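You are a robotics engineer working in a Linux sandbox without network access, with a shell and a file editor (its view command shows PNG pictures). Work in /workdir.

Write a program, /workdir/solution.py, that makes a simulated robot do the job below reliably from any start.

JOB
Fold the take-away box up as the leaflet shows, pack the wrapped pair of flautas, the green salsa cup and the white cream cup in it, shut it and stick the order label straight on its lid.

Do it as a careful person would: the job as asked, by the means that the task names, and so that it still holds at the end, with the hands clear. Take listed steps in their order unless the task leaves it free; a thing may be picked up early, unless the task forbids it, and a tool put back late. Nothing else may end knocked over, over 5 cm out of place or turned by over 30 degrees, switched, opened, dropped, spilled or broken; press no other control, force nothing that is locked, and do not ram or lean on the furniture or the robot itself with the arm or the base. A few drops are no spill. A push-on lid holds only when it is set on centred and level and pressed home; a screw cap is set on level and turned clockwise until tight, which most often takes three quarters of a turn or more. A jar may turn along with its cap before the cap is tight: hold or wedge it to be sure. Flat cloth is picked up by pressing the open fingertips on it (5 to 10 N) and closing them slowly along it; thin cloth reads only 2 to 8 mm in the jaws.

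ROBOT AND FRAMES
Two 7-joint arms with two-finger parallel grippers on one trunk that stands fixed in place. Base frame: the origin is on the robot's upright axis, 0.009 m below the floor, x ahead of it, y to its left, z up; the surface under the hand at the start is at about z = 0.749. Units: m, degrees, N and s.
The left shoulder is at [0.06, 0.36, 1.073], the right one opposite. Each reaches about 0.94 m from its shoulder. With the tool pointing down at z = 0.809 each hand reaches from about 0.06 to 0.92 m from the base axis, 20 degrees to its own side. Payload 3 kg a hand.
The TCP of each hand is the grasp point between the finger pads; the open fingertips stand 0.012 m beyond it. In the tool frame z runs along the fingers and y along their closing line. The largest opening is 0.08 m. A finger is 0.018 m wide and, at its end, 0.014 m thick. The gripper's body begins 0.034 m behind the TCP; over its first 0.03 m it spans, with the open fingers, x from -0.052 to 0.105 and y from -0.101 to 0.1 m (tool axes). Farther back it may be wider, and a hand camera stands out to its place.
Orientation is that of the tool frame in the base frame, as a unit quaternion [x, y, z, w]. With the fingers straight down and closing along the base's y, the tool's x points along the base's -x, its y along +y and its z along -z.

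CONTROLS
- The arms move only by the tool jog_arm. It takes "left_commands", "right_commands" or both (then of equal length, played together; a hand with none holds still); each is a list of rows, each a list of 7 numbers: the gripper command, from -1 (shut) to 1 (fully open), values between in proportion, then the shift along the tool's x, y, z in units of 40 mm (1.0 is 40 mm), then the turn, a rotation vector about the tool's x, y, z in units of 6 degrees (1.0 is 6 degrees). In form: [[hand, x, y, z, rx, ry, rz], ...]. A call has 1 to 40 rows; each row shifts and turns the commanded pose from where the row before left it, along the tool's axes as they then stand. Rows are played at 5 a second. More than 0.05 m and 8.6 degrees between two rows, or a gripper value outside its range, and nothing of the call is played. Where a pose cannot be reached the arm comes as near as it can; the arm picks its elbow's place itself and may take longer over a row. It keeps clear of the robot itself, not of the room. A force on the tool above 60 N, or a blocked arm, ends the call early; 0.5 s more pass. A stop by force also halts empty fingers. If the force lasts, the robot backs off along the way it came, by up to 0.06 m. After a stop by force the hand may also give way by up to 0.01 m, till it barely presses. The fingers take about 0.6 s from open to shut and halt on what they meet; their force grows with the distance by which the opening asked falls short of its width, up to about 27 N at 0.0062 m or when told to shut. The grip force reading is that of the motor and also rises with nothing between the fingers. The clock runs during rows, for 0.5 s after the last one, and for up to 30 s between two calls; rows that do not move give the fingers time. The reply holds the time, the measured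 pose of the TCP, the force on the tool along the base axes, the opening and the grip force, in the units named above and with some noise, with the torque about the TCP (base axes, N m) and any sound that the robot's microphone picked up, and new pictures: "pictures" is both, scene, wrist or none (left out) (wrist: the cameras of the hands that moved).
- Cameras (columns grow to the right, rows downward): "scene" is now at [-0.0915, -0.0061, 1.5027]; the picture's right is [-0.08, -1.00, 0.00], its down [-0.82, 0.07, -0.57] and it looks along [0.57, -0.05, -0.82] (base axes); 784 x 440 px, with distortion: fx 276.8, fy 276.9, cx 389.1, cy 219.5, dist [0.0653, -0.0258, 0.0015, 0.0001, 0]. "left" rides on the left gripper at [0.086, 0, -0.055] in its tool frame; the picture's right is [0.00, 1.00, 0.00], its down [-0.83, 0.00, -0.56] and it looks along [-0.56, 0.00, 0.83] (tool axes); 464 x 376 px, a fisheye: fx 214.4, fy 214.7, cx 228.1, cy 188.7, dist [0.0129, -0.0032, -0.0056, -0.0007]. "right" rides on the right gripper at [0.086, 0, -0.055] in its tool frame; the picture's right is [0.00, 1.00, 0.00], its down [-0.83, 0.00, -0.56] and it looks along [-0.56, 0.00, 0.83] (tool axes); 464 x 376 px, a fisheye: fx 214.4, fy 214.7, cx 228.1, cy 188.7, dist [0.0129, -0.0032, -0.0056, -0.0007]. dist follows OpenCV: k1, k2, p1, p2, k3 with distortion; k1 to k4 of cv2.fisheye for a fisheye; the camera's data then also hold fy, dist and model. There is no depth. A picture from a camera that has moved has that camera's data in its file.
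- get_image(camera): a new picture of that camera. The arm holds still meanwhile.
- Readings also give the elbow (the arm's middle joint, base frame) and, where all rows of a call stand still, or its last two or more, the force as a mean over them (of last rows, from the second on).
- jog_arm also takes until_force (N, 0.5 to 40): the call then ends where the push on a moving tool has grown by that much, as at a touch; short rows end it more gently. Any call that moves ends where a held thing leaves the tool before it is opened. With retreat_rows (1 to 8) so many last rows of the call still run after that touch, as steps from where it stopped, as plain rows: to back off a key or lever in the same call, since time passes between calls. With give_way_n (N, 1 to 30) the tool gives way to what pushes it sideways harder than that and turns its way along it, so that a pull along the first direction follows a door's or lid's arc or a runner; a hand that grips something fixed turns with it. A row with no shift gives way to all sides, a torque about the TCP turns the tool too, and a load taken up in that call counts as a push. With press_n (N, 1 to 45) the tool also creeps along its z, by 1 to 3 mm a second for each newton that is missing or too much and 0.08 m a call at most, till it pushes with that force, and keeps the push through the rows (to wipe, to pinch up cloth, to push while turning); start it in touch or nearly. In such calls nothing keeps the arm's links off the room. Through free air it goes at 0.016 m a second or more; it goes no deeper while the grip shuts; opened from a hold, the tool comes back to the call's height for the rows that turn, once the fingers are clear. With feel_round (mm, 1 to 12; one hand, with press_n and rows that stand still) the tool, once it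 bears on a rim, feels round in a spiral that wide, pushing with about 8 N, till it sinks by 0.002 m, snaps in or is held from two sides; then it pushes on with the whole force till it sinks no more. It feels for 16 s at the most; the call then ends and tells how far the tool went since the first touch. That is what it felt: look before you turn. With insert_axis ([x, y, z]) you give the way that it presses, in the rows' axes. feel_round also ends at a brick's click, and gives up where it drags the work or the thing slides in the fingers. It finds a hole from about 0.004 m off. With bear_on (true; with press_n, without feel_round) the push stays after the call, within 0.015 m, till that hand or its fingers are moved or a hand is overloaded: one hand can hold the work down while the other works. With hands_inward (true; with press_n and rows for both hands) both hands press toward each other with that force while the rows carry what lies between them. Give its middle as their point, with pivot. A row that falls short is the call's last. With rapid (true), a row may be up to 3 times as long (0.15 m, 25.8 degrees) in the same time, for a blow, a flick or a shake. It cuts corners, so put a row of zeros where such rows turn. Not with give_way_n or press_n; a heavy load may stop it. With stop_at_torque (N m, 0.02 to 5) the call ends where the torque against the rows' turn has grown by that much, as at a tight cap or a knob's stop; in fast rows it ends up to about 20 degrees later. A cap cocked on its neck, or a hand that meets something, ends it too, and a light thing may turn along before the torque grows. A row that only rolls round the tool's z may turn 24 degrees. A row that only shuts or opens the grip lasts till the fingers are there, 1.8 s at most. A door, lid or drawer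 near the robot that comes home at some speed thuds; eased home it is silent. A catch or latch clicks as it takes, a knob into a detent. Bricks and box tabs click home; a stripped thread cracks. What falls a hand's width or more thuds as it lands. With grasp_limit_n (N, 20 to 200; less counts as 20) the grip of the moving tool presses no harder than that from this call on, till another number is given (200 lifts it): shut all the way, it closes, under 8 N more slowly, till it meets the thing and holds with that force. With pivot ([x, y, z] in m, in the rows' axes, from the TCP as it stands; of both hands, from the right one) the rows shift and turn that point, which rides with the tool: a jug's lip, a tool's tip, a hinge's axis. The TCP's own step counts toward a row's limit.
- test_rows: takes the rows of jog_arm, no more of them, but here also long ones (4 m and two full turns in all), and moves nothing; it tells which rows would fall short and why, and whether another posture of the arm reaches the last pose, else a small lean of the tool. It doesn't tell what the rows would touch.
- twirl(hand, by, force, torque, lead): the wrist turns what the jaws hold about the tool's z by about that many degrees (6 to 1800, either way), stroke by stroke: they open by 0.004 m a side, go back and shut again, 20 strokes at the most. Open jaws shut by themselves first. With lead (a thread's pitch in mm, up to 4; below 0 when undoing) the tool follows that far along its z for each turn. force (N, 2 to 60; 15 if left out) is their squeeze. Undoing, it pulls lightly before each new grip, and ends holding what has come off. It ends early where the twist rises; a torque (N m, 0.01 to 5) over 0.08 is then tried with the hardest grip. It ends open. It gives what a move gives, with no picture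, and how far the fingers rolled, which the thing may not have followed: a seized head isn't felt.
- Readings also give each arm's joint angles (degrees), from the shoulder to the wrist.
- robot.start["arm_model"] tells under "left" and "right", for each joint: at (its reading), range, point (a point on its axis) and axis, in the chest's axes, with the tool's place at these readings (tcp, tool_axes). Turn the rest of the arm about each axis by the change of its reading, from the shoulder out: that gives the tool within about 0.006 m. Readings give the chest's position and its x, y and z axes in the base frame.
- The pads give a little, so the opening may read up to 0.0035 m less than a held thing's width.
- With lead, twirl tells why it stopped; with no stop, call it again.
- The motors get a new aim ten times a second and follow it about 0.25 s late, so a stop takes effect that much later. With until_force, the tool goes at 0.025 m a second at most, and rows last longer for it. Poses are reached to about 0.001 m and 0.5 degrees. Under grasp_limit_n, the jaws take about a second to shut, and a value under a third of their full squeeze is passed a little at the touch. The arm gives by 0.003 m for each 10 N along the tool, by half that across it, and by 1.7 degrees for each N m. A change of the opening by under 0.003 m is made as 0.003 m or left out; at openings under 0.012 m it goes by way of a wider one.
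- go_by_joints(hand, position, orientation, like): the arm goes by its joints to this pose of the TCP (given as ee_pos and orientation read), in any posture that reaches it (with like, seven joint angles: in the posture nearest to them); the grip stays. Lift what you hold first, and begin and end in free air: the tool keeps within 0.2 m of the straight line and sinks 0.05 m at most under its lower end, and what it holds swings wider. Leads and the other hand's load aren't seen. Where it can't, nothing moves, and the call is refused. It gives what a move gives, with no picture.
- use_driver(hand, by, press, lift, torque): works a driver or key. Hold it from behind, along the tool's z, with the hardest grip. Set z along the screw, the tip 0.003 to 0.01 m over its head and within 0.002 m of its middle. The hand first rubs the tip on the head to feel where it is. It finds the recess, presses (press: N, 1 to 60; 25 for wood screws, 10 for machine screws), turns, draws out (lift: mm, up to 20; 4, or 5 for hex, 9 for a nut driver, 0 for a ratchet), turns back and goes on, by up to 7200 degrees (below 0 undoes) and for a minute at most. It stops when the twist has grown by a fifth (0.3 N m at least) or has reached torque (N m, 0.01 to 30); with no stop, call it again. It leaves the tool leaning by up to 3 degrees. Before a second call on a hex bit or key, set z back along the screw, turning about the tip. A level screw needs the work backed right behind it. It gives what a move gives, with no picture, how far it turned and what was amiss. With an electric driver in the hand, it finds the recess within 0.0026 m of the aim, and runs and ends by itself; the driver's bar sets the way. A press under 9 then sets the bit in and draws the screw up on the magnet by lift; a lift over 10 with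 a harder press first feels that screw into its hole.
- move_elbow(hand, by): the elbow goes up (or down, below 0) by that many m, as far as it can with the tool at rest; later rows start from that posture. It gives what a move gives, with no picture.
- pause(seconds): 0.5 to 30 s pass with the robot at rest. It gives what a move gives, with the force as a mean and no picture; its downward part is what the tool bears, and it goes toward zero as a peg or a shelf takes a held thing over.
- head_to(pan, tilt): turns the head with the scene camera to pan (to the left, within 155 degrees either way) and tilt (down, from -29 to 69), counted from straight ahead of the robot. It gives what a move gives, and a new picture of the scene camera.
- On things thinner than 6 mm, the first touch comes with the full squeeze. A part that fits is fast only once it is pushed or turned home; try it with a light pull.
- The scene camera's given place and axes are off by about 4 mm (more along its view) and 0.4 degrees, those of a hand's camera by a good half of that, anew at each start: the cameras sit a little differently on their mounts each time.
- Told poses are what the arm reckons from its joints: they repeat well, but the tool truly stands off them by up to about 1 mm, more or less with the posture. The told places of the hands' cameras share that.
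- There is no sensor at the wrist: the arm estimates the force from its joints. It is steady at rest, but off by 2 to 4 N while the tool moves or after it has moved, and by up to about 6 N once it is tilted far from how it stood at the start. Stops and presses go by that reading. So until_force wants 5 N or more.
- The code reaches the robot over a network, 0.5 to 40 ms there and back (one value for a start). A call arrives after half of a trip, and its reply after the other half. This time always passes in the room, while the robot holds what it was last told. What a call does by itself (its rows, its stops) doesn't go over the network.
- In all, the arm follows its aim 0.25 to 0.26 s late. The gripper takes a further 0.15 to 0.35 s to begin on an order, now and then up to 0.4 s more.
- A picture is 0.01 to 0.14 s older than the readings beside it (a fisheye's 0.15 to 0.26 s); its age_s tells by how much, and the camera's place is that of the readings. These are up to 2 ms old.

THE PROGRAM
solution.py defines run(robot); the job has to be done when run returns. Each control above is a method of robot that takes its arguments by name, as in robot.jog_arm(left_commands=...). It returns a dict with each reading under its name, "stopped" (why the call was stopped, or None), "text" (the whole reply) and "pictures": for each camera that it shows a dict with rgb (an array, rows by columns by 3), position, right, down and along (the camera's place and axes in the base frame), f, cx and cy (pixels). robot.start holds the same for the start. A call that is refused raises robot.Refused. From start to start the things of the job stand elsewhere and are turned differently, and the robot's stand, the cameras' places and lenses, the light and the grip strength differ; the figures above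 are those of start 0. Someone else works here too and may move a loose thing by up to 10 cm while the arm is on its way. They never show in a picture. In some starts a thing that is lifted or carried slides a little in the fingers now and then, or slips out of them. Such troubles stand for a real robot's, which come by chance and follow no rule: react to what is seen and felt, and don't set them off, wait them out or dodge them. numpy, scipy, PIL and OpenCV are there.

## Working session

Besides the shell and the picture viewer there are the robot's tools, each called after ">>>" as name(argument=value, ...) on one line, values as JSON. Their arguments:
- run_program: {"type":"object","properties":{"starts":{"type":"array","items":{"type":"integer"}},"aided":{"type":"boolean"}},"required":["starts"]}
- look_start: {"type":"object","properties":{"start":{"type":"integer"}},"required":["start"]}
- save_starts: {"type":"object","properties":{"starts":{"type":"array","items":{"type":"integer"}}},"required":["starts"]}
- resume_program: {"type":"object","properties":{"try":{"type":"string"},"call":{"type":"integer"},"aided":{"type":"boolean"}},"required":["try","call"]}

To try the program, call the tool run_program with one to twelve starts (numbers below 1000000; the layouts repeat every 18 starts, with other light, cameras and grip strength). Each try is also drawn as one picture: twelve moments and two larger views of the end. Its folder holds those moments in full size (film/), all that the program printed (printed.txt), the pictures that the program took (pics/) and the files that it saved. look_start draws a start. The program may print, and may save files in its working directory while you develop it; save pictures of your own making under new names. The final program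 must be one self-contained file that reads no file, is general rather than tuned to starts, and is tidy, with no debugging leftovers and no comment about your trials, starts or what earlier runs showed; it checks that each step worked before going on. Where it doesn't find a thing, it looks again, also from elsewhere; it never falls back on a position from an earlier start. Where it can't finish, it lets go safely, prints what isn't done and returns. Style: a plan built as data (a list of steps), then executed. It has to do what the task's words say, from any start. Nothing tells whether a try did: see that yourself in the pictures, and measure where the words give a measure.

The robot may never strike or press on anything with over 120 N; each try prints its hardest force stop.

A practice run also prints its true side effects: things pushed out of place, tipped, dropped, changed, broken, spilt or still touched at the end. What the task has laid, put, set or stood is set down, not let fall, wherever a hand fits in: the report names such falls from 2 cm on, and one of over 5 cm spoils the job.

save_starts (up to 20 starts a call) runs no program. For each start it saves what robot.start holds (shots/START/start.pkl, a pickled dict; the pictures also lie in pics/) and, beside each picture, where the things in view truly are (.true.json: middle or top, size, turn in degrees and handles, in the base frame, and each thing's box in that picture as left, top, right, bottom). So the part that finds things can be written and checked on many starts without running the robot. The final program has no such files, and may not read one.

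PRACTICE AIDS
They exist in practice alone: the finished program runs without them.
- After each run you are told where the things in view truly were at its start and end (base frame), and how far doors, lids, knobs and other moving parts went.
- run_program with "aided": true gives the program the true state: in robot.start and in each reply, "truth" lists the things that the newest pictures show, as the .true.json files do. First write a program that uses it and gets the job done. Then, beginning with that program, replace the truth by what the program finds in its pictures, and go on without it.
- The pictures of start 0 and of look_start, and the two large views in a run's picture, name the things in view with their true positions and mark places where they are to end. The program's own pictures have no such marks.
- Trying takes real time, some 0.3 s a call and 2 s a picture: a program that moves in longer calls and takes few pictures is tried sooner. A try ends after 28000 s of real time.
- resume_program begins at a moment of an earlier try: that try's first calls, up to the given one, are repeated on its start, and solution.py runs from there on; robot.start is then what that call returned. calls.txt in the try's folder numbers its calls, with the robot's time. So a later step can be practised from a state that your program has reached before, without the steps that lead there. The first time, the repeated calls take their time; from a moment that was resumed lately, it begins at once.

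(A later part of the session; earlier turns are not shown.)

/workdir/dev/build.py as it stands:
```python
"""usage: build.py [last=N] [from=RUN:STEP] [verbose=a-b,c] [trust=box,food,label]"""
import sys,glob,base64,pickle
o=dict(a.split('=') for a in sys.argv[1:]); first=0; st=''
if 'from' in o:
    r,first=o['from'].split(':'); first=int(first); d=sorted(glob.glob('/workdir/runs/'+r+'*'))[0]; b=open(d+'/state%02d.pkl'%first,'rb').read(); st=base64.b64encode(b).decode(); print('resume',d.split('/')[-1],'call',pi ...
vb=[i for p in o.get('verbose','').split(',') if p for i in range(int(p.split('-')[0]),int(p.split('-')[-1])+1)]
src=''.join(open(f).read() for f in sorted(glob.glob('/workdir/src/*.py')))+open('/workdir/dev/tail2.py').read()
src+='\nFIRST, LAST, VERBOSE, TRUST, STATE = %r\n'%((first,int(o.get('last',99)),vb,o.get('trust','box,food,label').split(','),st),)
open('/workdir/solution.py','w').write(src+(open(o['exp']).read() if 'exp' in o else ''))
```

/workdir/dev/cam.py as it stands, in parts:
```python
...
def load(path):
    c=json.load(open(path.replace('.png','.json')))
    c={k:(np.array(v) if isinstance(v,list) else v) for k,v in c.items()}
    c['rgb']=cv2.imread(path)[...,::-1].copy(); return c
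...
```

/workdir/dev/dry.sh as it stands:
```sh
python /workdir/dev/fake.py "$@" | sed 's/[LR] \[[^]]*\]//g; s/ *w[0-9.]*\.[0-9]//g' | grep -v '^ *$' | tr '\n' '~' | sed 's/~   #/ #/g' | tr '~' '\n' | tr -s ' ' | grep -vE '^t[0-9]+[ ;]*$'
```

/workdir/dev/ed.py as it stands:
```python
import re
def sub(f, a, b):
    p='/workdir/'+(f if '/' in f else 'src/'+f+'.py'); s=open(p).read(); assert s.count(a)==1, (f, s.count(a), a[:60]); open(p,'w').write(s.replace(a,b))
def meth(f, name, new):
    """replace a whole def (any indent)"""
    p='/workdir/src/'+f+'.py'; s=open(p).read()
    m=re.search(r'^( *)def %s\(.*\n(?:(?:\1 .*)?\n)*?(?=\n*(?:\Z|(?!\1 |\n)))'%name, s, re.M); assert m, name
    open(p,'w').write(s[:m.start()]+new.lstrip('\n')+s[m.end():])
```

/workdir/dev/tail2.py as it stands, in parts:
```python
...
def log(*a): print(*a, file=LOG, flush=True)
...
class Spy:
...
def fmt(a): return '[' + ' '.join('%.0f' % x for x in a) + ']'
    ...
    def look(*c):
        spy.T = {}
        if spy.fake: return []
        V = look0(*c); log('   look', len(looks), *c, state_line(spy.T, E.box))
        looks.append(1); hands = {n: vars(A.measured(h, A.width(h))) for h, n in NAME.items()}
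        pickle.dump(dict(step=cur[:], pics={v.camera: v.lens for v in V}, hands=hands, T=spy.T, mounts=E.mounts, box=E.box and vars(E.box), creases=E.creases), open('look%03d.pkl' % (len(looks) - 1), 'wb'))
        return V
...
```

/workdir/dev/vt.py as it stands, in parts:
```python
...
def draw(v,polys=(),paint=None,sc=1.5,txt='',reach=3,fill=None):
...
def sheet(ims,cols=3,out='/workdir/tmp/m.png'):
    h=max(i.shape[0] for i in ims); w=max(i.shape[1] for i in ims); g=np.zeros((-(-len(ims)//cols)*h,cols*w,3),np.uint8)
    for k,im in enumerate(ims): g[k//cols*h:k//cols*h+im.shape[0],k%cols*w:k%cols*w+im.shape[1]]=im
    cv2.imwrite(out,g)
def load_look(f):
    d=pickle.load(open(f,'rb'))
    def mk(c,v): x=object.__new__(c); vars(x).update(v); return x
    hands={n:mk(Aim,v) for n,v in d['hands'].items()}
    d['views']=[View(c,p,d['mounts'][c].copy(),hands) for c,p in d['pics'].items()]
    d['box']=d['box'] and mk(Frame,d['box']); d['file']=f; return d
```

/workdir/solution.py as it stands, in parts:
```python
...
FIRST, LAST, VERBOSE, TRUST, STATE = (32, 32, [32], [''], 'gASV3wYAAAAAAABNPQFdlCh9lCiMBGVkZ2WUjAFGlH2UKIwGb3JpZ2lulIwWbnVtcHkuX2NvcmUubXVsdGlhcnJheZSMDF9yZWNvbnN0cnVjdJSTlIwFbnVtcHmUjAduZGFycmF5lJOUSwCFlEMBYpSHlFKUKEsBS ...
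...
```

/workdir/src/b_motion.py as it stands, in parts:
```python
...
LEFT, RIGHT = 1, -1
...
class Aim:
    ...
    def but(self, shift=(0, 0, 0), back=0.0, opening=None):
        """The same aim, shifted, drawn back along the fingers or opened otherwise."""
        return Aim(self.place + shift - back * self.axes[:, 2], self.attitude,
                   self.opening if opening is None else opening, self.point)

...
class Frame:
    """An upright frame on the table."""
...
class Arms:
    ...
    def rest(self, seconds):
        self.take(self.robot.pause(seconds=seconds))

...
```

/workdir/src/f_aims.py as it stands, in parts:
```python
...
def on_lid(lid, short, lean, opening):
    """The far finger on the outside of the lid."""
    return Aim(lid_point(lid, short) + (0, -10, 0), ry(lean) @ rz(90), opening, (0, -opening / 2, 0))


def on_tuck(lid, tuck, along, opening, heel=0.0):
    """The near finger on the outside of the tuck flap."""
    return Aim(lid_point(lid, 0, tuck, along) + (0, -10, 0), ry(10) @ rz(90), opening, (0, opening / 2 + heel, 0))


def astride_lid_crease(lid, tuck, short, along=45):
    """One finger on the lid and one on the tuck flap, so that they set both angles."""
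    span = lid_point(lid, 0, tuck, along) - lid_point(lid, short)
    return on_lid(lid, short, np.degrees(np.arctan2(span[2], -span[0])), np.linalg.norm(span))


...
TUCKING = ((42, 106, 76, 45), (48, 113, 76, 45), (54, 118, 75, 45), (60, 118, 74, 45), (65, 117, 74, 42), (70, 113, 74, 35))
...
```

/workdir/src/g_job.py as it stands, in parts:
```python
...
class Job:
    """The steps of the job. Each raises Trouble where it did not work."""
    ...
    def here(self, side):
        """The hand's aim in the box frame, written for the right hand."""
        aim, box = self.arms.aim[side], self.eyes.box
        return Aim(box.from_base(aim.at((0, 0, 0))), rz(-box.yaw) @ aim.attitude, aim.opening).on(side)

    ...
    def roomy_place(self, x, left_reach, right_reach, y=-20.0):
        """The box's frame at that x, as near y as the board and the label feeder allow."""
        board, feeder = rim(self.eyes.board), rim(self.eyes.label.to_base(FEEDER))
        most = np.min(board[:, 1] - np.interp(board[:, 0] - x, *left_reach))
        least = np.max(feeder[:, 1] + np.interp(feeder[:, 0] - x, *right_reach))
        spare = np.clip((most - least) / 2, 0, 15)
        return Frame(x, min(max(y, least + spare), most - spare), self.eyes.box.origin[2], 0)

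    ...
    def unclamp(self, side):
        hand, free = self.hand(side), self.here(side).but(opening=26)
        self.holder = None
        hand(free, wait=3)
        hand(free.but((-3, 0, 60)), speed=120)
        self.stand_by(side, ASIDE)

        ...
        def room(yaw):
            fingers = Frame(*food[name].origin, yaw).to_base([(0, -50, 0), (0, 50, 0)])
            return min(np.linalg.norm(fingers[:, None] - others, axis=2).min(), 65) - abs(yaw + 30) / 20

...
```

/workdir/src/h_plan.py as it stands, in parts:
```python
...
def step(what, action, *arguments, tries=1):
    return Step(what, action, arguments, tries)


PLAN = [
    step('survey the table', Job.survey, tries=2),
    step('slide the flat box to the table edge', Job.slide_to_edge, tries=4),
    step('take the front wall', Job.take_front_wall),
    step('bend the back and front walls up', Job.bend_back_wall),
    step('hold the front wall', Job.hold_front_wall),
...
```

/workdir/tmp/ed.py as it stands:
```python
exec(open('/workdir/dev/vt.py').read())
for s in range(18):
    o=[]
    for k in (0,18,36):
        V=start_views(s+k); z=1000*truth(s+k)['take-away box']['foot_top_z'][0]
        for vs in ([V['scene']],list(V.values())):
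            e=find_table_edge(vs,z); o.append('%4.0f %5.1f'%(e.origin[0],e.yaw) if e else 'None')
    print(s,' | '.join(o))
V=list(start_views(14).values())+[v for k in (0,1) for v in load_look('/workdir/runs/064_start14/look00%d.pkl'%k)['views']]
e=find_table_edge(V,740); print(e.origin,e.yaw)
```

```bash
cd /workdir && sed 's/flaut.*//' $(ls -d runs/* | tail -1)/log.txt | grep -v look | tr -s ' '
```

```text
== 32 shut the lid @317
 t501 L[94 10 258] w61.9 :: box[1 1 1] y1 t0 BW=91 L=-28 RLW=81 RWT=92 TF=69 
 t504 L[46 10 175] w61.9 :: box[2 1 1] y1 t0 BW=91 L=-20 LLW=81 RLW=81 RWT=92 TF=117 
 t506 L[68 10 160] d[0 -1 2] w39.4 :: box[2 1 1] y1 t0 BW=91 L=-4 LLW=81 RLW=81 RWT=92 TF=110 
 t507 L[68 10 150] w47.6 :: box[2 1 1] y1 t0 BW=91 LLW=81 RLW=81 RWT=92 TF=112 
 t509 R[-37 -95 32] w26.5 :: box[2 1 1] y1 t0 BW=91 LLW=81 RLW=81 TF=112 
 t510 R[-40 -95 92] w26.5 :: box[2 1 1] y1 t0 BW=91 LLW=81 RLW=81 TF=112 
 t512 R[-20 -205 170] w79.9 :: box[2 1 1] y1 t0 BW=91 LLW=81 RLW=81 TF=112 
 by joints right [-0 -14 9 159 46 39 -28] None
 t515 L[48 10 135] w58.1 :: box[2 1 1] y1 t0 BW=91 L=14 LLW=81 RLW=81 TF=106 
 t516 L[40 10 122] w64.9 :: box[2 1 1] y1 t0 BW=91 L=23 LLW=81 RLW=81 TF=106 
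 t518 L[35 10 106] w74.1 :: box[-3 2 1] y1 t0 BW=91 L=30 LLW=85 RLW=84 TF=112 
 t519 L[34 10 97] d[-1 -2 2] w79.2 :: box[-2 2 1] y1 t0 BW=91 L=38 LLW=87 RLW=87 TF=110 
 t521 L[31 10 94] w73.4 :: box[-0 2 1] y1 t0 BW=90 L=46 LLW=88 RLW=88 TF=115 
 t524 L[27 10 92] w68.0 :: box[1 2 1] y1 t0 BW=91 L=52 LLW=88 RLW=88 TF=120 
 t525 L[23 10 88] w68.3 :: box[2 1 1] y1 t0 BW=91 L=58 LLW=88 RLW=88 TF=119 
 t527 L[21 10 85] d[1 -1 2] w68.3 g3 :: box[2 1 1] y1 t0 BW=91 L=61 LLW=88 RLW=88 TF=118 
 t530 L[20 10 81] d[1 -1 3] w71.7 g2 F[-2 0 5] :: box[2 1 1] y1 t0 BW=91 L=64 LLW=88 RLW=88 TF=113 
 t532 L[19 10 78] d[1 -1 4] w72.1 g3 F[-1 2 8] :: box[2 1 1] y1 t0 BW=91 L=67 TF=111 
 t534 L[18 10 77] d[1 -1 2] w79.9 :: box[1 1 1] y1 t0 BW=91 L=70 TF=103 
 t536 L[16 10 76] w79.9 :: box[-1 2 1] y1 t0 BW=91 L=74 TF=101 
 t538 L[13 10 74] d[3 -1 4] w79.9 F[3 0 5] :: box[-1 2 1] y1 t0 BW=91 L=74 TF=101 
END box[-1 2 1] y1 t0 BW=91 L=74 TF=101 
```

```bash
cd /workdir && cat src/c_box.py | sed -n 1,52p; python - <<'EOF'
import json,glob
o=[]
for s in range(18):
    for f in glob.glob(f'shots/{s}/pics/*scene.true.json'):
        d=json.load(open(f)); d=d if isinstance(d,list) else d.get('things',d)
        for t in d:
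            if 'flautas' in t['name']: o.append((s,[round(1000*x) for x in t['size']]))
print(o)
EOF
sed -n '/^== 25/,/^== 28/p' runs/088_start1/log.txt | tr -s ' ' | sed 's/BW=.*TF=[0-9]*//' | cut -c1-150
```

```text
# ---------------------------------------------------------------- the box's cut

CARD = 2.6
HALF_DEPTH, HALF_WIDTH, WALL = 61.5, 98.3, 63.0


def cut_pattern():
    """The panels of the flat blank: name -> (parent, point on the crease, crease axis, outline)."""
    def both_sides(half):
        return half + [(u, -v) for u, v in reversed(half)]

    def both_ends(half):
        return half + [(-u, v) for u, v in reversed(half)]

    panels = {
        'floor': (None, None, None, both_sides([(-61.5, 98.3), (61.5, 98.3)])),
        'front': ('floor', (-61.5, 0), (0, 1), both_sides([(-114.5, 3), (-118, 8), (-124.5, 10), (-124.5, 95), (-61.5, 95)])),
        'back': ('floor', (61.5, 0), (0, -1), both_sides([(61.5, 95), (124.5, 95)])),
        'lid': ('back', (124.5, 0), (0, -1), both_sides([(124.5, 87), (244, 87)])),
        'tuck': ('lid', (244, 0), (0, -1), both_sides([(244, 81), (284, 81), (294, 76), (300, 65)])),
    }
    ear = [(63.5, 95), (63.5, 150), (105, 150), (119, 127), (121, 95)]
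    wing = [(127.5, 87), (131, 100), (137, 110), (147, 120), (160, 130), (177, 140), (218, 140), (237, 87)]
    for side, name in NAME.items():
        for panel, parent, crease, outline in (
                ('front ear', 'front', 95, [(-u, v) for u, v in ear]),
                ('back ear', 'back', 95, ear),
                ('wing', 'lid', 87, wing),
                ('outer', 'floor', 98.3, both_ends([(61.5, 98.3), (61.5, 161.3)])),
                ('top', name + ' outer', 161.3, both_ends([(58, 161.3), (58, 168)])),
                ('inner', name + ' top', 168, both_ends([(58, 168), (55.5, 227.5)]))):
            panels[f'{name} {panel}'] = (parent, (0, side * crease), (side, 0), [(u, side * v) for u, v in outline])
    return panels


PANELS = cut_pattern()


def folded(angles, skin=0.0):
    """The panels' outlines in the box frame, so far off the card's middle, with the creases bent by these angles."""
    placed, outlines = {}, []
    for name, (parent, crease, axis, outline) in PANELS.items():
        turn, shift = np.eye(3), np.array([0, 0, CARD / 2])
        if parent:
            bend = ry(axis[1] * angles.get(name, 0)) if axis[1] else rx(axis[0] * angles.get(name, 0))
            turn, shift = placed[parent]
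            turn, shift = turn @ bend, shift + turn @ (np.eye(3) - bend) @ (*crease, 0)
        placed[name] = turn, shift
        outlines.append(np.array(outline, float) @ turn[:, :2].T + shift + skin * turn[:, 2])
    return outlines

[(0, [132, 50, 26]), (1, [132, 50, 26]), (2, [132, 50, 26]), (3, [132, 50, 26]), (4, [132, 50, 26]), (5, [132, 50, 26]), (6, [132, 50, 26]), (7, [132, 50, 26]), (8, [132, 50, 26]), (9, [132, 50, 26]), (10, [132, 50, 26]), (11, [132, 50, 26]), (12, [132, 50, 26]), (13, [132, 50, 26]), (14, [132, 50, 26]), (15, [132, 50, 26]), (16, [132, 50, 26]), (17, [132, 50, 26])]
== 25 pack the flautas @194
 t342 L[525 170 932] w79.9 
 look 18 left box[1 1 1] y0 t0 BW=91 LLW=82 RLW=81
 flautas [568 169 -91] err [-2.1 -0.6 0. ]
 salsa cup [477 213 0] err [-0.1 -0.6 0. ]
 cream cup [476 130 0] err [0.9 0.4 0. ]
 t346 L[0 0 110] w70.0 
 look 19 left box[1 1 1] y0 t0 BW=91 LLW=82 RLW=81
 flautas [571 171 -91] err [0.9 1.4 0. ]
 t348 L[0 0 40] w70.0 
 look 20 left box[1 1 1] y0 t0 BW=91 LLW=82 RLW=81
 flautas [572 169 -92] err [ 1.9 -0.6 -1. ]
 t350 L[0 0 36] w67.0 
 t352 L[0 0 8] w67.0 
 t354 L[0 0 8] w47.6 g6 
 t356 L[0 0 100] w47.6 g6 
 t359 L[-20 0 110] w47.6 g7 
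 look 21 right box[1 1 1] y0 t0 BW=91 flaut[-21 1 113] y0 t8
 box [451 -134 1] moved 3 err [ 0.7 -0.2 0.6] 
 t362 L[0 0 38] w47.6 g7 
 t363 L[0 0 26] w47.6 g7 
 t365 L[0 0 26] w57.5 
 t366 L[-4 0 80] w57.5 
 t368 L[-10 0 115] w79.6 
 look 22 left box[1 1 1] y0 t0 BW=91 L=-58 flaut[2 0 15] y0 t0
 flautas [450 -133 -90] err [-0.9 1.8 0. ]
== 26 push the flautas to the back @217
 t370 R[-20 -205 170] w79.9 
 look 23 right box[1 1 1] y0 t0 BW=91 L=-58 flaut[2 0 15] y0 t0
 box [450 -134 1] moved 2 err [ 0.1 -0.3 0.6] 
 t372 L[-10 0 115] w79.6 
 look 24 left box[-0 0 1] y-1 t0 BW=91 L=-58 flaut[1 -1 15] y-1 t0
 flautas [450 -132 -90] err [-0.9 2.7 0. ]
 t377 R[-2 -97 80] w69.7 
 t378 R[-2 -97 56] d[0 -0 13] w69.7 stopped in row 6 (right hand): TOUCH 
 t379 R[-2 -84 70] d[0 -0 2] w69.7 F[-2 2 10] 
 t381 L[-90 2 90] w79.6 
 t382 L[-90 2 30] w79.6 
 t385 L[-46 2 20] w79.6 
 t386 L[-56 2 100] w79.6 
 t390 R[-20 -205 170] w79.9 
 look 25 right box[-0 0 1] y-1 t0 BW=90 flaut[34 -0 15] y0 t0
 box [450 -135 1] moved 1 err [ 0.5 -0.5 0.8] 
 t392 L[-10 0 115] w79.6 
 look 26 left box[-0 1 1] y-1 t0 BW=90 L=-58 flaut[34 0 15] y0 t0
 flautas [484 -132 -90] err [ 0.5 1.7 -1. ]
 t395 L[-30 200 150] w79.6 
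== 27 pack the salsa cup @237
 t398 L[487 213 932] w79.6 
 look 27 left box[-0 1 1] y-1 t0 BW=90 L=-58 RLW=81 flaut[34 0 15] y0 t0
 salsa cup [476 213 0] err [-1.1 -0.6 0. ]
 cream cup [475 129 0] err [-0.1 -0.6 0. ]
 t401 L[0 0 110] w79.6 
 look 28 left box[-0 1 1] y-1 t0 BW=90 L=-58 RLW=81 flaut[34 0 15] y0 t0
 salsa cup [477 213 0] err [-0.1 -0.6 0. ]
 t404 L[0 0 40] w79.6 
 look 29 left box[-0 1 1] y-1 t0 BW=92 RLW=81 flaut[34 0 15] y0 t0
 salsa cup [478 215 0] err [0.9 1.4 0. ]
 cup D 54.0 54.0 2
 t406 L[0 0 36] d[2 -0 -0] w70.7 
 t408 L[0 0 8] d[2 -0 -1] w70.7 
 t410 L[0 0 -10] d[2 -0 10] w70.4 stopped in row 7 (left hand): TOUCH 
 t411 L[0 0 1] w62.6 
 t413 L[0 0 1] w50.7 
 t414 L[0 0 9] w50.7 
 t415 L[0 0 105] w50.7 
 look 30 left box[-0 1 1] y-1 t0 BW=90 L=-58 RLW=81 flaut[34 0 15] y0 t0
 salsa cup None 
 t420 L[-24 -30 100] d[-2 1 0] w50.7 
 look 31 right box[-0 1 1] y-1 t0 BW=90 L=-58 RLW=81 flaut[34 0 15] y0 t0 salsa[-25 -29 109] y60 t0
 box [451 -135 1] moved 0 err [ 0.5 -0.5 0.6] 
 t423 L[-24 -30 40] w50.7 
 t425 L[-24 -34 12] w50.7 
 t427 L[-24 -34 12] w60.5 
 t428 L[-24 -34 40] w60.5 
 t430 L[-24 26 40] w13.3 
 t432 L[-24 -7 22] w13.3 
 t434 L[-24 10 50] w13.3 
 t435 L[-24 10 110] w13.3 
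 t436 L[0 0 130] w79.9 
 look 32 left box[-0 1 1] y-1 t0 BW=90 L=-58 LLW=82 RLW=81 flaut[34 0 15] y0 t0 salsa[-23 -55 15] y63 t0
 salsa cup [429 -190 0] err [1.2 0.2 0. ]
 t439 L[-30 200 150] w79.9 
== 28 pack the cream cup @270
```

```bash
cd /workdir && for d in runs/088* runs/087_start1 runs/087_start9 runs/087_start13; do echo $(basename $d) $(sed -n '/^== 32/,/^== 33/p' $d/log.txt | grep -A6 'L\[35 10' | sed 's/ t[0-9]* L\[[-0-9]* 10//; s/ w[0-9.]*//' | tr '\n' ';' | cut -c1-200) $(sed -n '/^== 33/,$p' $d/log.txt | grep -m1 -o 'box\[[^]]*\] y[-0-9]*'); done
python - <<'EOF'
exec(open('dev/vt.py').read())
fs=sorted(glob.glob('runs/089*/look*.pkl'))
ims=[draw(load_look(f)['views'][0],sc=2)[150:600,250:750] for f in [fs[i] for i in (3,4,5,6,8,9)]]
sheet(ims,3)
EOF
```

```text
088_start1 106] ; 92] ; 81] d[2 -1 2] g4 ; 77] d[3 -1 3] ; 65] d[8 -1 21] F[-3 1 8] stopped in row 8 (left hand): TOUCH ; 105] d[-0 0 -3] ;TROUBLE the lid does not go down;
088_start10 106] ; 92] ; 81] d[2 -0 2] g4 F[2 -1 7] ; 77] d[2 0 1] ; 65] d[2 -0 4] F[-3 3 14] ; 105] ;== 33 check the lid @332; box[-4 2 1] y1
088_start15 106] d[2 1 3] F[-1 1 5] ; 92] g2 ; 81] d[2 0 3] g4 F[1 -1 7] ; 77] d[2 0 2] F[0 -1 5] ; 65] d[2 0 4] F[0 -0 9] ; 105] ;== 33 check the lid @330; box[-4 2 1] y0
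088_start16 106] F[-0 1 7] ; 92] ; 81] d[2 -0 2] g4 F[-0 -1 7] ; 77] ; 65] d[3 -0 4] F[-0 5 13] ; 105] d[-0 -0 -2] ;== 33 check the lid @335; box[-3 1 1] y0
088_start17 106] ; 92] g3 ; 81] g4 F[2 1 7] ; 77] ; 65] d[3 -0 5] F[0 -0 15] ; 105] ;== 33 check the lid @343; box[-4 3 1] y1
088_start2 106] ; 92] ; 81] d[0 -0 2] g2 F[1 5 7] ; 77] F[0 3 6] ; 65] d[2 -0 5] F[0 4 13] ; 105] ;== 33 check the lid @329; box[-5 1 1] y0
088_start5
088_start8 106] d[1 -1 2] F[-3 -3 9] ; 92] ; 81] d[1 -2 2] g3 F[1 -2 6] ; 77] ; 65] d[2 -2 4] F[-2 -3 10] ; 105] ;== 33 check the lid @331; box[1 4 1] y-1
087_start1 box[-0 1 1] y-0
087_start9 box[-1 1 2] y0
087_start13 box[1 -0 1] y0
```

View /workdir/tmp/m.png

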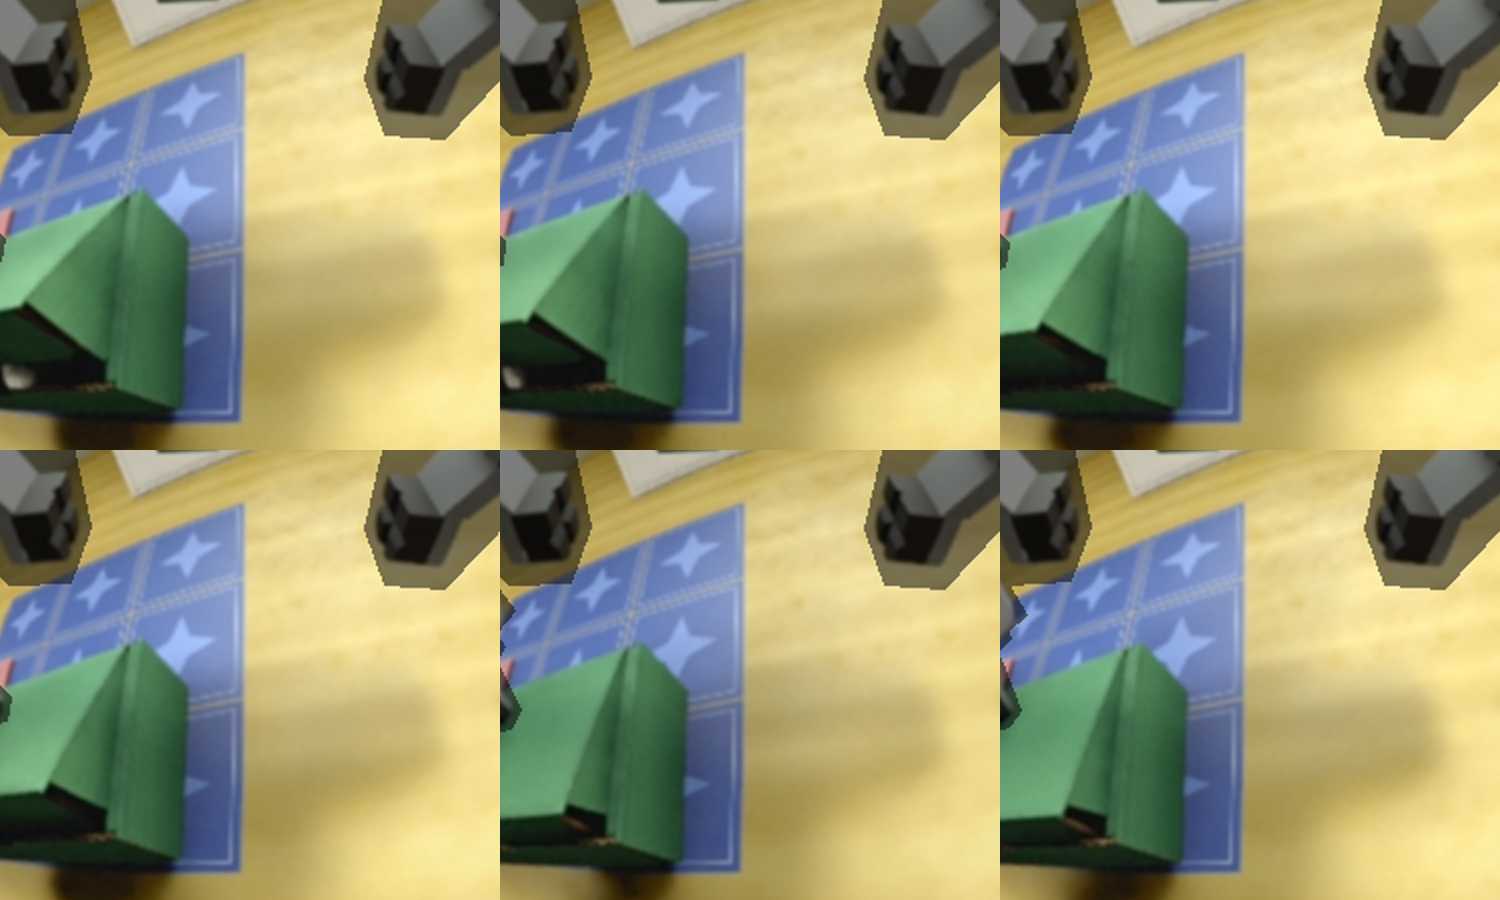

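```bash
cd /workdir && cat > tmp/x1.py <<'EOF'
def shut_lid(self):
    hand, lid, tuck = self.hand(LEFT), self.eyes.creases['lid'], self.eyes.creases['tuck']
    above = on_tuck(lid, tuck, 51, 62, 13.5).but((14, 0, 16))
    hand(above.but((0, 0, 30)))
    hand(above, on_tuck(lid + 3, 90, 51, 62, 13.5), on_tuck(lid + 8, 112, 51, 62, 13.5), speed=60)
    hand(on_tuck(-8, 114, 39, 55), astride_lid_crease(-3, 112, 24, 39), speed=40, ease=True, wait=2)
    hand(astride_lid_crease(-3, 112, 34), speed=40, ease=True)
    self.unclamp(RIGHT)
    hand(*[astride_lid_crease(lid, 106, 36 + lid) for lid in (12, 22, 34)], speed=35, ease=True)
    way = [astride_lid_crease(lid, tuck, short, along) for lid, tuck, short, along in TUCKING]
    hand(*way[:3], speed=35, ease=True)
    jammed = hand(*way[3:], speed=25, ease=True, until_force=20)
    VERBOSE.append(32)
    hand(astride_lid_crease(74, 109, 74, 27), on_lid(75, 74, -3, 80), speed=25, ease=True)
    for a in (on_lid(77, 72, 14, 80), on_lid(80, 70, 24, 80), on_lid(83, 70, 24, 80), on_lid(87, 70, 24, 80), on_lid(91, 70, 24, 80)):
        hand(a, speed=25, wait=2)
    self.eyes.look('right', 'left', 'scene')
PLAN[32] = step('shut the lid', shut_lid)
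EOF
python dev/build.py from=088_start1:32 last=32 trust= exp=tmp/x1.py
```

```text
resume 088_start1 call 317
```

>>> resume_program(try="088_start1", call=317, aided=true)

```text
start 1: the program ran to its end; ended at 528 s after 27 calls; force stops 0; side effects: order box lid is still touched; picture: runs/090_start1/film.png
truly, at the start (base frame, m): take-away box middle [0.5, -0.256, 0.743], turned -62.0 degrees; wrapped pair of flautas middle [0.57, 0.17, 0.762], turned -91.0 degrees; take-away box inside top [0.504, -0.255, 0.744], turned -62.0 degrees; green salsa cup middle [0.477, 0.214, 0.762], turned -91.0 degrees; white cream cup middle [0.475, 0.13, 0.762], turned -91.0 degrees; order label middle [0.431, -0.565, 0.817], turned -98.0 degrees; pink prep board middle [0.516, 0.171, 0.745], turned -91.0 degrees; take-away box front wall middle [0.418, -0.3, 0.743], turned to 0.0 degrees (shut 90.0, open 0.0); take-away box right front ear middle [0.476, -0.407, 0.743], turned to -0.0 degrees (shut 90.0, open 0.0); take-away box left lid wing middle [0.613, -0.073, 0.743], turned to 0.0 degrees (shut 90.0, open 0.0); take-away box right outer wall middle [0.561, -0.372, 0.743], turned to 0.0 degrees (shut 90.0, open 0.0); label feeder middle [0.456, -0.568, 0.779], turned -98.0 degrees; take-away box left front ear middle [0.362, -0.191, 0.743], turned to -0.0 degrees (shut 90.0, open 0.0); take-away box left back ear middle [0.525, -0.105, 0.743], turned to 0.0 degrees (shut 90.0, open 0.0); take-away box right wall top middle [0.577, -0.402, 0.743], turned to 0.0 degrees (shut 90.0, open 0.0); take-away box left inner wall middle [0.408, -0.08, 0.743], turned to 0.0 degrees (shut 90.0, open 0.0)
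truly, at the end (base frame, m): take-away box middle [0.446, -0.051, 0.743], turned -90.0 degrees; green salsa cup middle [0.422, -0.113, 0.757], turned -26.0 degrees; order label middle [0.431, -0.565, 0.817], turned -98.0 degrees; take-away box lid middle [0.448, -0.051, 0.82], turned to 75.0 degrees (shut 90.0, open 0.0); take-away box tuck flap middle [0.388, -0.052, 0.807], turned to 101.0 degrees (shut 90.0, open 0.0); take-away box front wall middle [0.384, -0.052, 0.774], turned to 89.6 degrees (shut 90.0, open 0.0); take-away box left lid wing middle [0.441, 0.036, 0.798], turned to 88.7 degrees (shut 90.0, open 0.0); take-away box left wall top middle [0.445, 0.044, 0.806], turned to 90.2 degrees (shut 90.0, open 0.0); take-away box back wall middle [0.506, -0.051, 0.775], turned to 91.1 degrees (shut 90.0, open 0.0); take-away box right lid wing middle [0.441, -0.139, 0.798], turned to 88.6 degrees (shut 90.0, open 0.0); take-away box left inner wall middle [0.445, 0.04, 0.775], turned to 89.2 degrees (shut 90.0, open 0.0); take-away box right wall top middle [0.446, -0.147, 0.806], turned to 90.7 degrees (shut 90.0, open 0.0); take-away box left outer wall middle [0.445, 0.047, 0.775], turned to 89.6 degrees (shut 90.0, open 0.0); take-away box right outer wall middle [0.446, -0.15, 0.775], turned to 89.6 degrees (shut 90.0, open 0.0); pink prep board middle [0.516, 0.171, 0.745], turned -91.0 degrees; label feeder middle [0.456, -0.568, 0.779], turned -98.0 degrees
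truly, parts that move: take-away box front wall turns from 90 (shut) to 0 (open) degrees: 0 at the start, 0 to 89.7 on the way, 89.6 at the end; take-away box right front ear turns from 90 (shut) to 0 (open) degrees: -0 at the start, -0 to 89.6 on the way, 89.5 at the end; take-away box left lid wing turns from 90 (shut) to 0 (open) degrees: 0 at the start, 0 to 88.7 on the way, 88.7 at the end; take-away box right outer wall turns from 90 (shut) to 0 (open) degrees: 0 at the start, 0 to 89.8 on the way, 89.6 at the end; take-away box left front ear turns from 90 (shut) to 0 (open) degrees: -0 at the start, -0 to -0 on the way, -0 at the end; take-away box left back ear turns from 90 (shut) to 0 (open) degrees: 0 at the start, 0 to 0 on the way, 0 at the end; take-away box right wall top turns from 90 (shut) to 0 (open) degrees: 0 at the start, 0 to 91.8 on the way, 90.7 at the end; take-away box left inner wall turns from 90 (shut) to 0 (open) degrees: 0 at the start, 0 to 89.2 on the way, 89.2 at the end
```

```bash
cd /workdir && cat $(ls -d runs/* | tail -1)/log.txt | tr -s ' ' | tail -10
```

```text
 t517 L[27 10 92] w69.4 
 t519 L[20 10 81] d[3 0 2] w71.4 g4 
 t520 L[18 10 77] d[3 -0 2] w79.9 :: box[-0 1 1] y1 t0 BW=91 L=69 TF=103 flaut[32 -12 15] y2 t0 salsa[-24 -61 15] y64 t0 cream[-26 26 15] y33 t0
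 t522 L[16 10 76] d[3 -0 1] w79.9 :: box[-1 1 1] y1 t0 BW=91 L=73 TF=102 flaut[31 -11 15] y2 t0 salsa[-25 -61 15] y65 t0 cream[-27 26 15] y33 t0
 t523 L[13 10 74] d[4 -0 3] w79.6 F[2 0 6] :: box[-2 2 1] y1 t0 BW=91 L=74 TF=101 flaut[30 -11 15] y2 t0 salsa[-26 -61 15] y65 t0 cream[-28 26 15] y33 t0
 t524 L[13 10 72] d[4 -0 5] w79.2 F[-1 2 12] :: box[-2 2 1] y1 t0 BW=91 L=74 TF=101 flaut[30 -11 15] y2 t0 salsa[-26 -61 15] y65 t0 cream[-28 26 15] y33 t0
 t526 L[13 10 68] d[5 -0 8] w78.9 F[-2 3 19] :: box[-2 2 1] y1 t0 BW=91 L=75 TF=101 flaut[30 -11 15] y2 t0 salsa[-26 -61 15] y65 t0 cream[-28 26 15] y33 t0
 t527 L[12 10 65] d[5 -0 11] w78.2 F[-5 5 25] :: box[-2 2 1] y1 t0 BW=91 L=75 TF=101 flaut[30 -11 15] y2 t0 salsa[-26 -61 15] y65 t0 cream[-28 26 15] y33 t0
 look 0 right left scene box[-2 2 1] y1 t0 BW=91 L=75 TF=101 flaut[30 -11 15] y2 t0 salsa[-26 -60 15] y65 t0 cream[-28 26 15] y33 t0
END box[-2 2 1] y1 t0 BW=91 L=75 TF=101 flaut[30 -11 15] y2 t0 salsa[-26 -60 15] y65 t0 cream[-28 26 15] y33 t0
```

```bash
cd /workdir && grep -n 'look 3[6-9]\|look 4\|^== 29\|^== 30' runs/088_start1/log.txt | sed 's/BW=.* flaut/flaut/' | cut -c1-160; python - <<'EOF'
exec(open('dev/vt.py').read())
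ims=[]
for f in ('runs/088_start1/look040.pkl','runs/088_start1/look041.pkl','runs/088_start1/look042.pkl'):
    d=load_look(f)
    for v in d['views'][:1]:
        v.rgb=255*(v.rgb/255)**.6
        ims.append(draw(v,sc=1.15))
sheet(ims,3)
EOF
```

```text
21:   look 4 left right box[-0 1 2] y0 t0
316:   look 36 left box[-0 1 1] y-1 t0 flaut[34 0 15] y0 t0 salsa[-23 -55 15] y63 t0
319:   look 37 right box[-0 1 1] y-1 t0 flaut[34 0 15] y0 t0 salsa[-23 -55 15] y63 t0 cream[-23 30 109] y29 t0
327:   look 38 left box[-0 1 1] y-1 t0 flaut[34 0 15] y0 t0 salsa[-23 -55 15] y63 t0 cream[-23 34 15] y31 t0
330:== 29 hold the right wall @300
331:   look 39 left right box[-0 1 1] y-1 t0 flaut[34 0 15] y0 t0 salsa[-23 -55 15] y63 t0 cream[-23 34 15] y31 t0
334:   look 40 left right box[0 0 1] y-0 t0 flaut[34 0 15] y1 t0 salsa[-22 -55 15] y64 t0 cream[-23 34 15] y32 t0
338:== 30 make room @309
346:   look 41 left box[0 0 1] y0 t0 flaut[32 -12 16] y1 t0 salsa[-22 -60 15] y64 t0 cream[-24 25 15] y32 t0
364:   look 42 left right box[-9 2 1] y1 t0 flaut[25 -10 15] y2 t0 salsa[-30 -60 15] y65 t0 cream[-34 27 15] y33 t0
```

View /workdir/tmp/m.png

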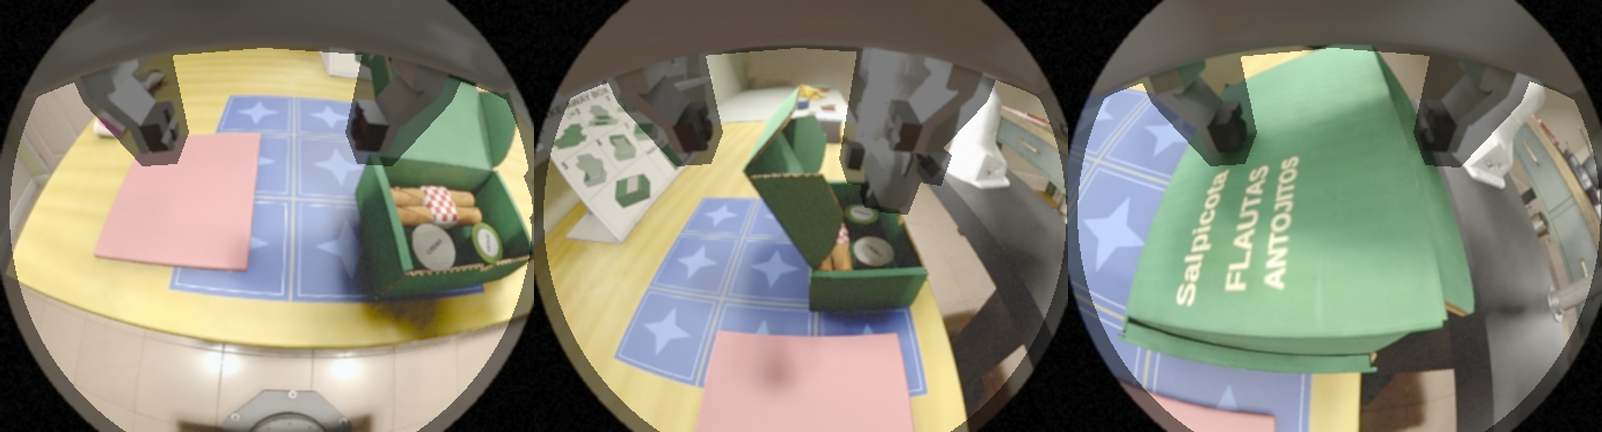

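```bash
cd /workdir; cat > tmp/x1.py <<'EOF'
def carry(self):
    grip = self.here(RIGHT); hand = self.hand(RIGHT); B = self.eyes.box
    def go(dy, speed, lift):
        log('--', dy, speed, lift)
        VERBOSE[:] = []; hand(grip.but((0, 0, lift)), speed=20); VERBOSE[:] = [30]
        self.eyes.box = Frame(*(B.origin + (0, dy, 0)), B.yaw); hand(grip.but((0, 0, lift)), speed=speed, wait=2)
    for speed, lift in ((60, 0), (25, 0), (60, 2), (25, 2), (120, 0)):
        go(80, speed, lift); go(0, speed, lift)
PLAN[30] = step('carry', carry)
EOF
python dev/build.py from=088_start1:30 last=30 trust= exp=tmp/x1.py
```

```text
resume 088_start1 call 309
```

>>> resume_program(try="088_start1", call=309, aided=true)

```text
start 1: the program ran to its end; ended at 520 s after 30 calls; force stops 0; side effects: order box right side is still touched; order box right inner is still touched; picture: runs/091_start1/film.png
truly, at the start (base frame, m): take-away box middle [0.5, -0.256, 0.743], turned -62.0 degrees; wrapped pair of flautas middle [0.57, 0.17, 0.762], turned -91.0 degrees; take-away box inside top [0.504, -0.255, 0.744], turned -62.0 degrees; green salsa cup middle [0.477, 0.214, 0.762], turned -91.0 degrees; white cream cup middle [0.475, 0.13, 0.762], turned -91.0 degrees; order label middle [0.431, -0.565, 0.817], turned -98.0 degrees; pink prep board middle [0.516, 0.171, 0.745], turned -91.0 degrees; take-away box front wall middle [0.418, -0.3, 0.743], turned to 0.0 degrees (shut 90.0, open 0.0); take-away box right front ear middle [0.476, -0.407, 0.743], turned to -0.0 degrees (shut 90.0, open 0.0); take-away box left lid wing middle [0.613, -0.073, 0.743], turned to 0.0 degrees (shut 90.0, open 0.0); take-away box right outer wall middle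 [0.561, -0.372, 0.743], turned to 0.0 degrees (shut 90.0, open 0.0); label feeder middle [0.456, -0.568, 0.779], turned -98.0 degrees; take-away box left front ear middle [0.362, -0.191, 0.743], turned to -0.0 degrees (shut 90.0, open 0.0); take-away box left back ear middle [0.525, -0.105, 0.743], turned to 0.0 degrees (shut 90.0, open 0.0); take-away box right wall top middle [0.577, -0.402, 0.743], turned to 0.0 degrees (shut 90.0, open 0.0); take-away box left inner wall middle [0.408, -0.08, 0.743], turned to 0.0 degrees (shut 90.0, open 0.0)
truly, at the end (base frame, m): take-away box middle [0.449, -0.134, 0.743], turned -90.0 degrees; wrapped pair of flautas middle [0.481, -0.157, 0.758], turned -88.0 degrees; take-away box inside top [0.453, -0.134, 0.745], turned -90.0 degrees; green salsa cup middle [0.428, -0.198, 0.757], turned -26.0 degrees; white cream cup middle [0.421, -0.118, 0.757], turned -55.0 degrees; order label middle [0.431, -0.565, 0.817], turned -98.0 degrees; take-away box right front ear middle [0.416, -0.23, 0.773], turned to 89.5 degrees (shut 90.0, open 0.0); take-away box right inner wall middle [0.45, -0.226, 0.775], turned to 91.3 degrees (shut 90.0, open 0.0); take-away box right outer wall middle [0.45, -0.233, 0.775], turned to 89.6 degrees (shut 90.0, open 0.0); take-away box right wall top middle [0.45, -0.229, 0.806], turned to 89.2 degrees (shut 90.0, open 0.0); take-away box right back ear middle [0.484, -0.229, 0.773], turned to 89.6 degrees (shut 90.0, open 0.0); take-away box front wall middle [0.388, -0.135, 0.774], turned to 89.7 degrees (shut 90.0, open 0.0); take-away box back wall middle [0.511, -0.134, 0.775], turned to 90.2 degrees (shut 90.0, open 0.0); take-away box left wall top middle [0.449, -0.039, 0.806],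 turned to 90.2 degrees (shut 90.0, open 0.0); take-away box right lid wing middle [0.548, -0.224, 0.86], turned to 80.4 degrees (shut 90.0, open 0.0); take-away box left outer wall middle [0.448, -0.036, 0.775], turned to 89.6 degrees (shut 90.0, open 0.0)
truly, parts that move: take-away box front wall turns from 90 (shut) to 0 (open) degrees: 0 at the start, -14.6 to 90.1 on the way, 89.7 at the end; take-away box right front ear turns from 90 (shut) to 0 (open) degrees: -0 at the start, -0 to 140.7 on the way, 89.5 at the end; take-away box left lid wing turns from 90 (shut) to 0 (open) degrees: 0 at the start, -4.3 to 146.6 on the way, 81.6 at the end; take-away box right outer wall turns from 90 (shut) to 0 (open) degrees: 0 at the start, 0 to 90.8 on the way, 89.6 at the end; take-away box left front ear turns from 90 (shut) to 0 (open) degrees: -0 at the start, -0 to 141.8 on the way, 89.5 at the end; take-away box left back ear turns from 90 (shut) to 0 (open) degrees: 0 at the start, 0 to 136 on the way, 89.5 at the end; take-away box right wall top turns from 90 (shut) to 0 (open) degrees: 0 at the start, 0 to 99.3 on the way, 89.2 at the end; take-away box left inner wall turns from 90 (shut) to 0 (open) degrees: 0 at the start, 0 to 109 on the way, 89.1 at the end
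```

```bash
cd /workdir && cat $(ls -d runs/* | tail -1)/log.txt | tr -s ' ' | grep -e '--\|::' | sed 's/BW=.* flaut/flaut/' | paste - -
```

```text
-- 80 60 0	 t485 R[-40 -95 32] w9.5 g42 :: box[0 0 1] y-0 t0 flaut[33 -13 16] y1 t0 salsa[-22 -60 15] y64 t0 cream[-24 25 15] y32 t0
-- 0 60 0	 t488 R[-40 -95 32] w9.5 g42 :: box[-1 0 1] y1 t0 flaut[32 -12 16] y2 t0 salsa[-22 -60 15] y64 t0 cream[-26 26 15] y34 t0
-- 80 25 0	 t493 R[-40 -95 32] w9.5 g42 :: box[-1 -1 1] y-0 t0 flaut[31 -20 16] y2 t0 salsa[-22 -62 15] y64 t0 cream[-26 19 15] y33 t0
-- 0 25 0	 t498 R[-40 -95 32] w9.5 g42 :: box[-1 0 1] y-0 t0 flaut[31 -19 16] y2 t0 salsa[-22 -62 15] y64 t0 cream[-26 20 15] y34 t0
-- 80 60 2	 t502 R[-40 -95 34] w9.5 g42 :: box[0 -1 2] y-0 t0 flaut[32 -19 17] y2 t0 salsa[-22 -62 17] y64 t0 cream[-26 20 16] y34 t0
-- 0 60 2	 t505 R[-40 -95 34] w9.5 g42 :: box[0 0 2] y-0 t1 flaut[32 -19 17] y2 t1 salsa[-22 -62 17] y64 t1 cream[-26 20 16] y34 t1
-- 80 25 2	 t510 R[-40 -95 34] w9.5 g42 :: box[0 -1 2] y-0 t0 flaut[32 -20 16] y2 t0 salsa[-22 -62 16] y64 t0 cream[-26 19 16] y34 t0
-- 0 25 2	 t514 R[-40 -95 34] w9.5 g42 :: box[0 0 2] y-0 t0 flaut[32 -19 16] y2 t0 salsa[-21 -62 16] y64 t0 cream[-26 20 16] y34 t0
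-- 80 120 0	 t517 R[-40 -95 32] w9.5 g42 :: box[0 0 1] y-0 t0 flaut[32 -24 16] y2 t0 salsa[-22 -63 15] y64 t0 cream[-27 16 15] y34 t0
-- 0 120 0	 t520 R[-40 -95 32] w9.5 g42 :: box[-1 0 1] y-0 t0 flaut[31 -23 16] y2 t0 salsa[-22 -63 15] y64 t0 cream[-29 17 15] y35 t0
```

```bash
cd /workdir; python - <<'EOF'
exec(open('dev/ed.py').read())
meth('g_job','carry','''    def carry(self, side, left_reach, right_reach):
        """Takes the held box to where the next work has room. It is lifted a little, or its contents would wander."""
        hand, grip = self.hand(side), self.here(side)
        hand(grip.but((0, 0, 2.5)))
        self.eyes.box = self.roomy_place(self.work_x, left_reach, right_reach)
        hand(grip.but((0, 0, 2.5)), speed=60)
        hand(grip)
''')
EOF
cat > tmp/x1.py <<'EOF'
raise0 = Job.raise_side
def probe(self):
    take0 = self.arms.take
    def take(r):
        log('      ', r['t'], fmt(r['right_joint angles']), fmt(r['right_force']), r['right_grasp_force'], 1000*np.array(r['right_ee_pos']), r['right_elbow'], fmt(r['left_joint angles']), r['left_elbow'])
        return take0(r)
    self.arms.take = take
    self.arms.rest(0.5) if 0 else None
    try: raise0(self, LEFT)
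    finally:
        log(self.arms.reading['text'])
PLAN[11] = step('probe', probe)
EOF
python dev/build.py from=088_start5:11 last=11 trust= exp=tmp/x1.py
```

```text
resume 088_start5 call 117
```

>>> resume_program(try="088_start5", call=117, aided=true)

```text
start 5: the program ran to its end; ended at 203 s after 6 calls; force stops 1, the hardest at 60 N; side effects: order box right side is still touched; order box right inner is still touched; picture: runs/092_start5/film.png
truly, at the start (base frame, m): take-away box middle [0.393, -0.104, 0.746], turned -121.0 degrees; wrapped pair of flautas middle [0.416, 0.273, 0.766], turned 8.0 degrees; take-away box inside top [0.396, -0.106, 0.748], turned -121.0 degrees; green salsa cup middle [0.389, 0.175, 0.766], turned 8.0 degrees; white cream cup middle [0.469, 0.186, 0.766], turned 8.0 degrees; order label middle [0.417, -0.53, 0.82], turned -77.0 degrees; take-away box right lid wing middle [0.495, -0.294, 0.746], turned to 0.0 degrees (shut 90.0, open 0.0); take-away box tuck flap middle [0.626, -0.244, 0.746], turned to -0.0 degrees (shut 90.0, open 0.0); take-away box lid middle [0.551, -0.199, 0.746], turned to -0.0 degrees (shut 90.0, open 0.0); label feeder middle [0.443, -0.524, 0.782], turned -77.0 degrees; take-away box right back ear middle [0.408, -0.256, 0.746], turned to 0.0 degrees (shut 90.0, open 0.0); take-away box left inner wall middle [0.495, 0.067, 0.746], turned to 0.0 degrees (shut 90.0, open 0.0); striped tortilla cloth middle [0.602, 0.394, 0.763], its own corners [[0.71, 0.364, 0.749], [0.654, 0.441, 0.752], [0.556, 0.364, 0.752], [0.64, 0.392, 0.767]], 19% lying open; pink prep board middle [0.423, 0.22, 0.749], turned 8.0 degrees; take-away box left wall top middle [0.477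, 0.037, 0.746], turned to 0.0 degrees (shut 90.0, open 0.0); take-away box back wall middle [0.473, -0.152, 0.746], turned to -0.0 degrees (shut 90.0, open 0.0)
truly, at the end (base frame, m): take-away box middle [0.443, -0.172, 0.772], turned -90.0 degrees; wrapped pair of flautas middle [0.416, 0.273, 0.766], turned 8.0 degrees; take-away box inside top [0.447, -0.173, 0.773], turned -90.0 degrees; green salsa cup middle [0.389, 0.175, 0.766], turned 8.0 degrees; white cream cup middle [0.469, 0.186, 0.766], turned 8.0 degrees; order label middle [0.417, -0.53, 0.82], turned -77.0 degrees; take-away box right front ear middle [0.408, -0.272, 0.777], turned to 89.5 degrees (shut 90.0, open 0.0); take-away box left inner wall middle [0.443, 0.02, 0.824], turned to 1.1 degrees (shut 90.0, open 0.0); take-away box right inner wall middle [0.443, -0.27, 0.78], turned to 95.2 degrees (shut 90.0, open 0.0); take-away box right outer wall middle [0.443, -0.276, 0.777], turned to 89.6 degrees (shut 90.0, open 0.0); take-away box right wall top middle [0.443, -0.28, 0.809], turned to 85.3 degrees (shut 90.0, open 0.0); take-away box left wall top middle [0.443, -0.013, 0.814], turned to 1.0 degrees (shut 90.0, open 0.0); take-away box left outer wall middle [0.443, -0.047, 0.805], turned to 0.1 degrees (shut 90.0, open 0.0); take-away box front wall middle [0.381, -0.18, 0.802], turned to 89.7 degrees (shut 90.0, open 0.0); take-away box left front ear middle [0.408, -0.083, 0.827], turned to 78.4 degrees (shut 90.0, open 0.0); take-away box left back ear middle [0.479, -0.082, 0.828], turned to 76.0 degrees (shut 90.0, open 0.0)
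truly, parts that move: take-away box right lid wing turns from 90 (shut) to 0 (open) degrees: 0 at the start, 0 to 0.1 on the way, 0 at the end; take-away box tuck flap turns from 90 (shut) to 0 (open) degrees: -0 at the start, -0 to 1.4 on the way, -0 at the end; take-away box lid turns from 90 (shut) to 0 (open) degrees: -0 at the start, -1.1 to 4.5 on the way, -1.1 at the end; take-away box right back ear turns from 90 (shut) to 0 (open) degrees: 0 at the start, 0 to 129.8 on the way, 89.5 at the end; take-away box left inner wall turns from 90 (shut) to 0 (open) degrees: 0 at the start, 0 to 4.2 on the way, 1.1 at the end; take-away box left wall top turns from 90 (shut) to 0 (open) degrees: 0 at the start, 0 to 5.3 on the way, 1 at the end; take-away box back wall turns from 90 (shut) to 0 (open) degrees: -0 at the start, -0 to 134.3 on the way, 87.9 at the end; take-away box left front ear turns from 90 (shut) to 0 (open) degrees: -0 at the start, -0 to 142 on the way, 78.4 at the end
Trying to probe: stopped in row 4 (right hand): the force on the tool passed its limit at 60 N (the readings are from after the stop); the commanded pose is now the measured one
```

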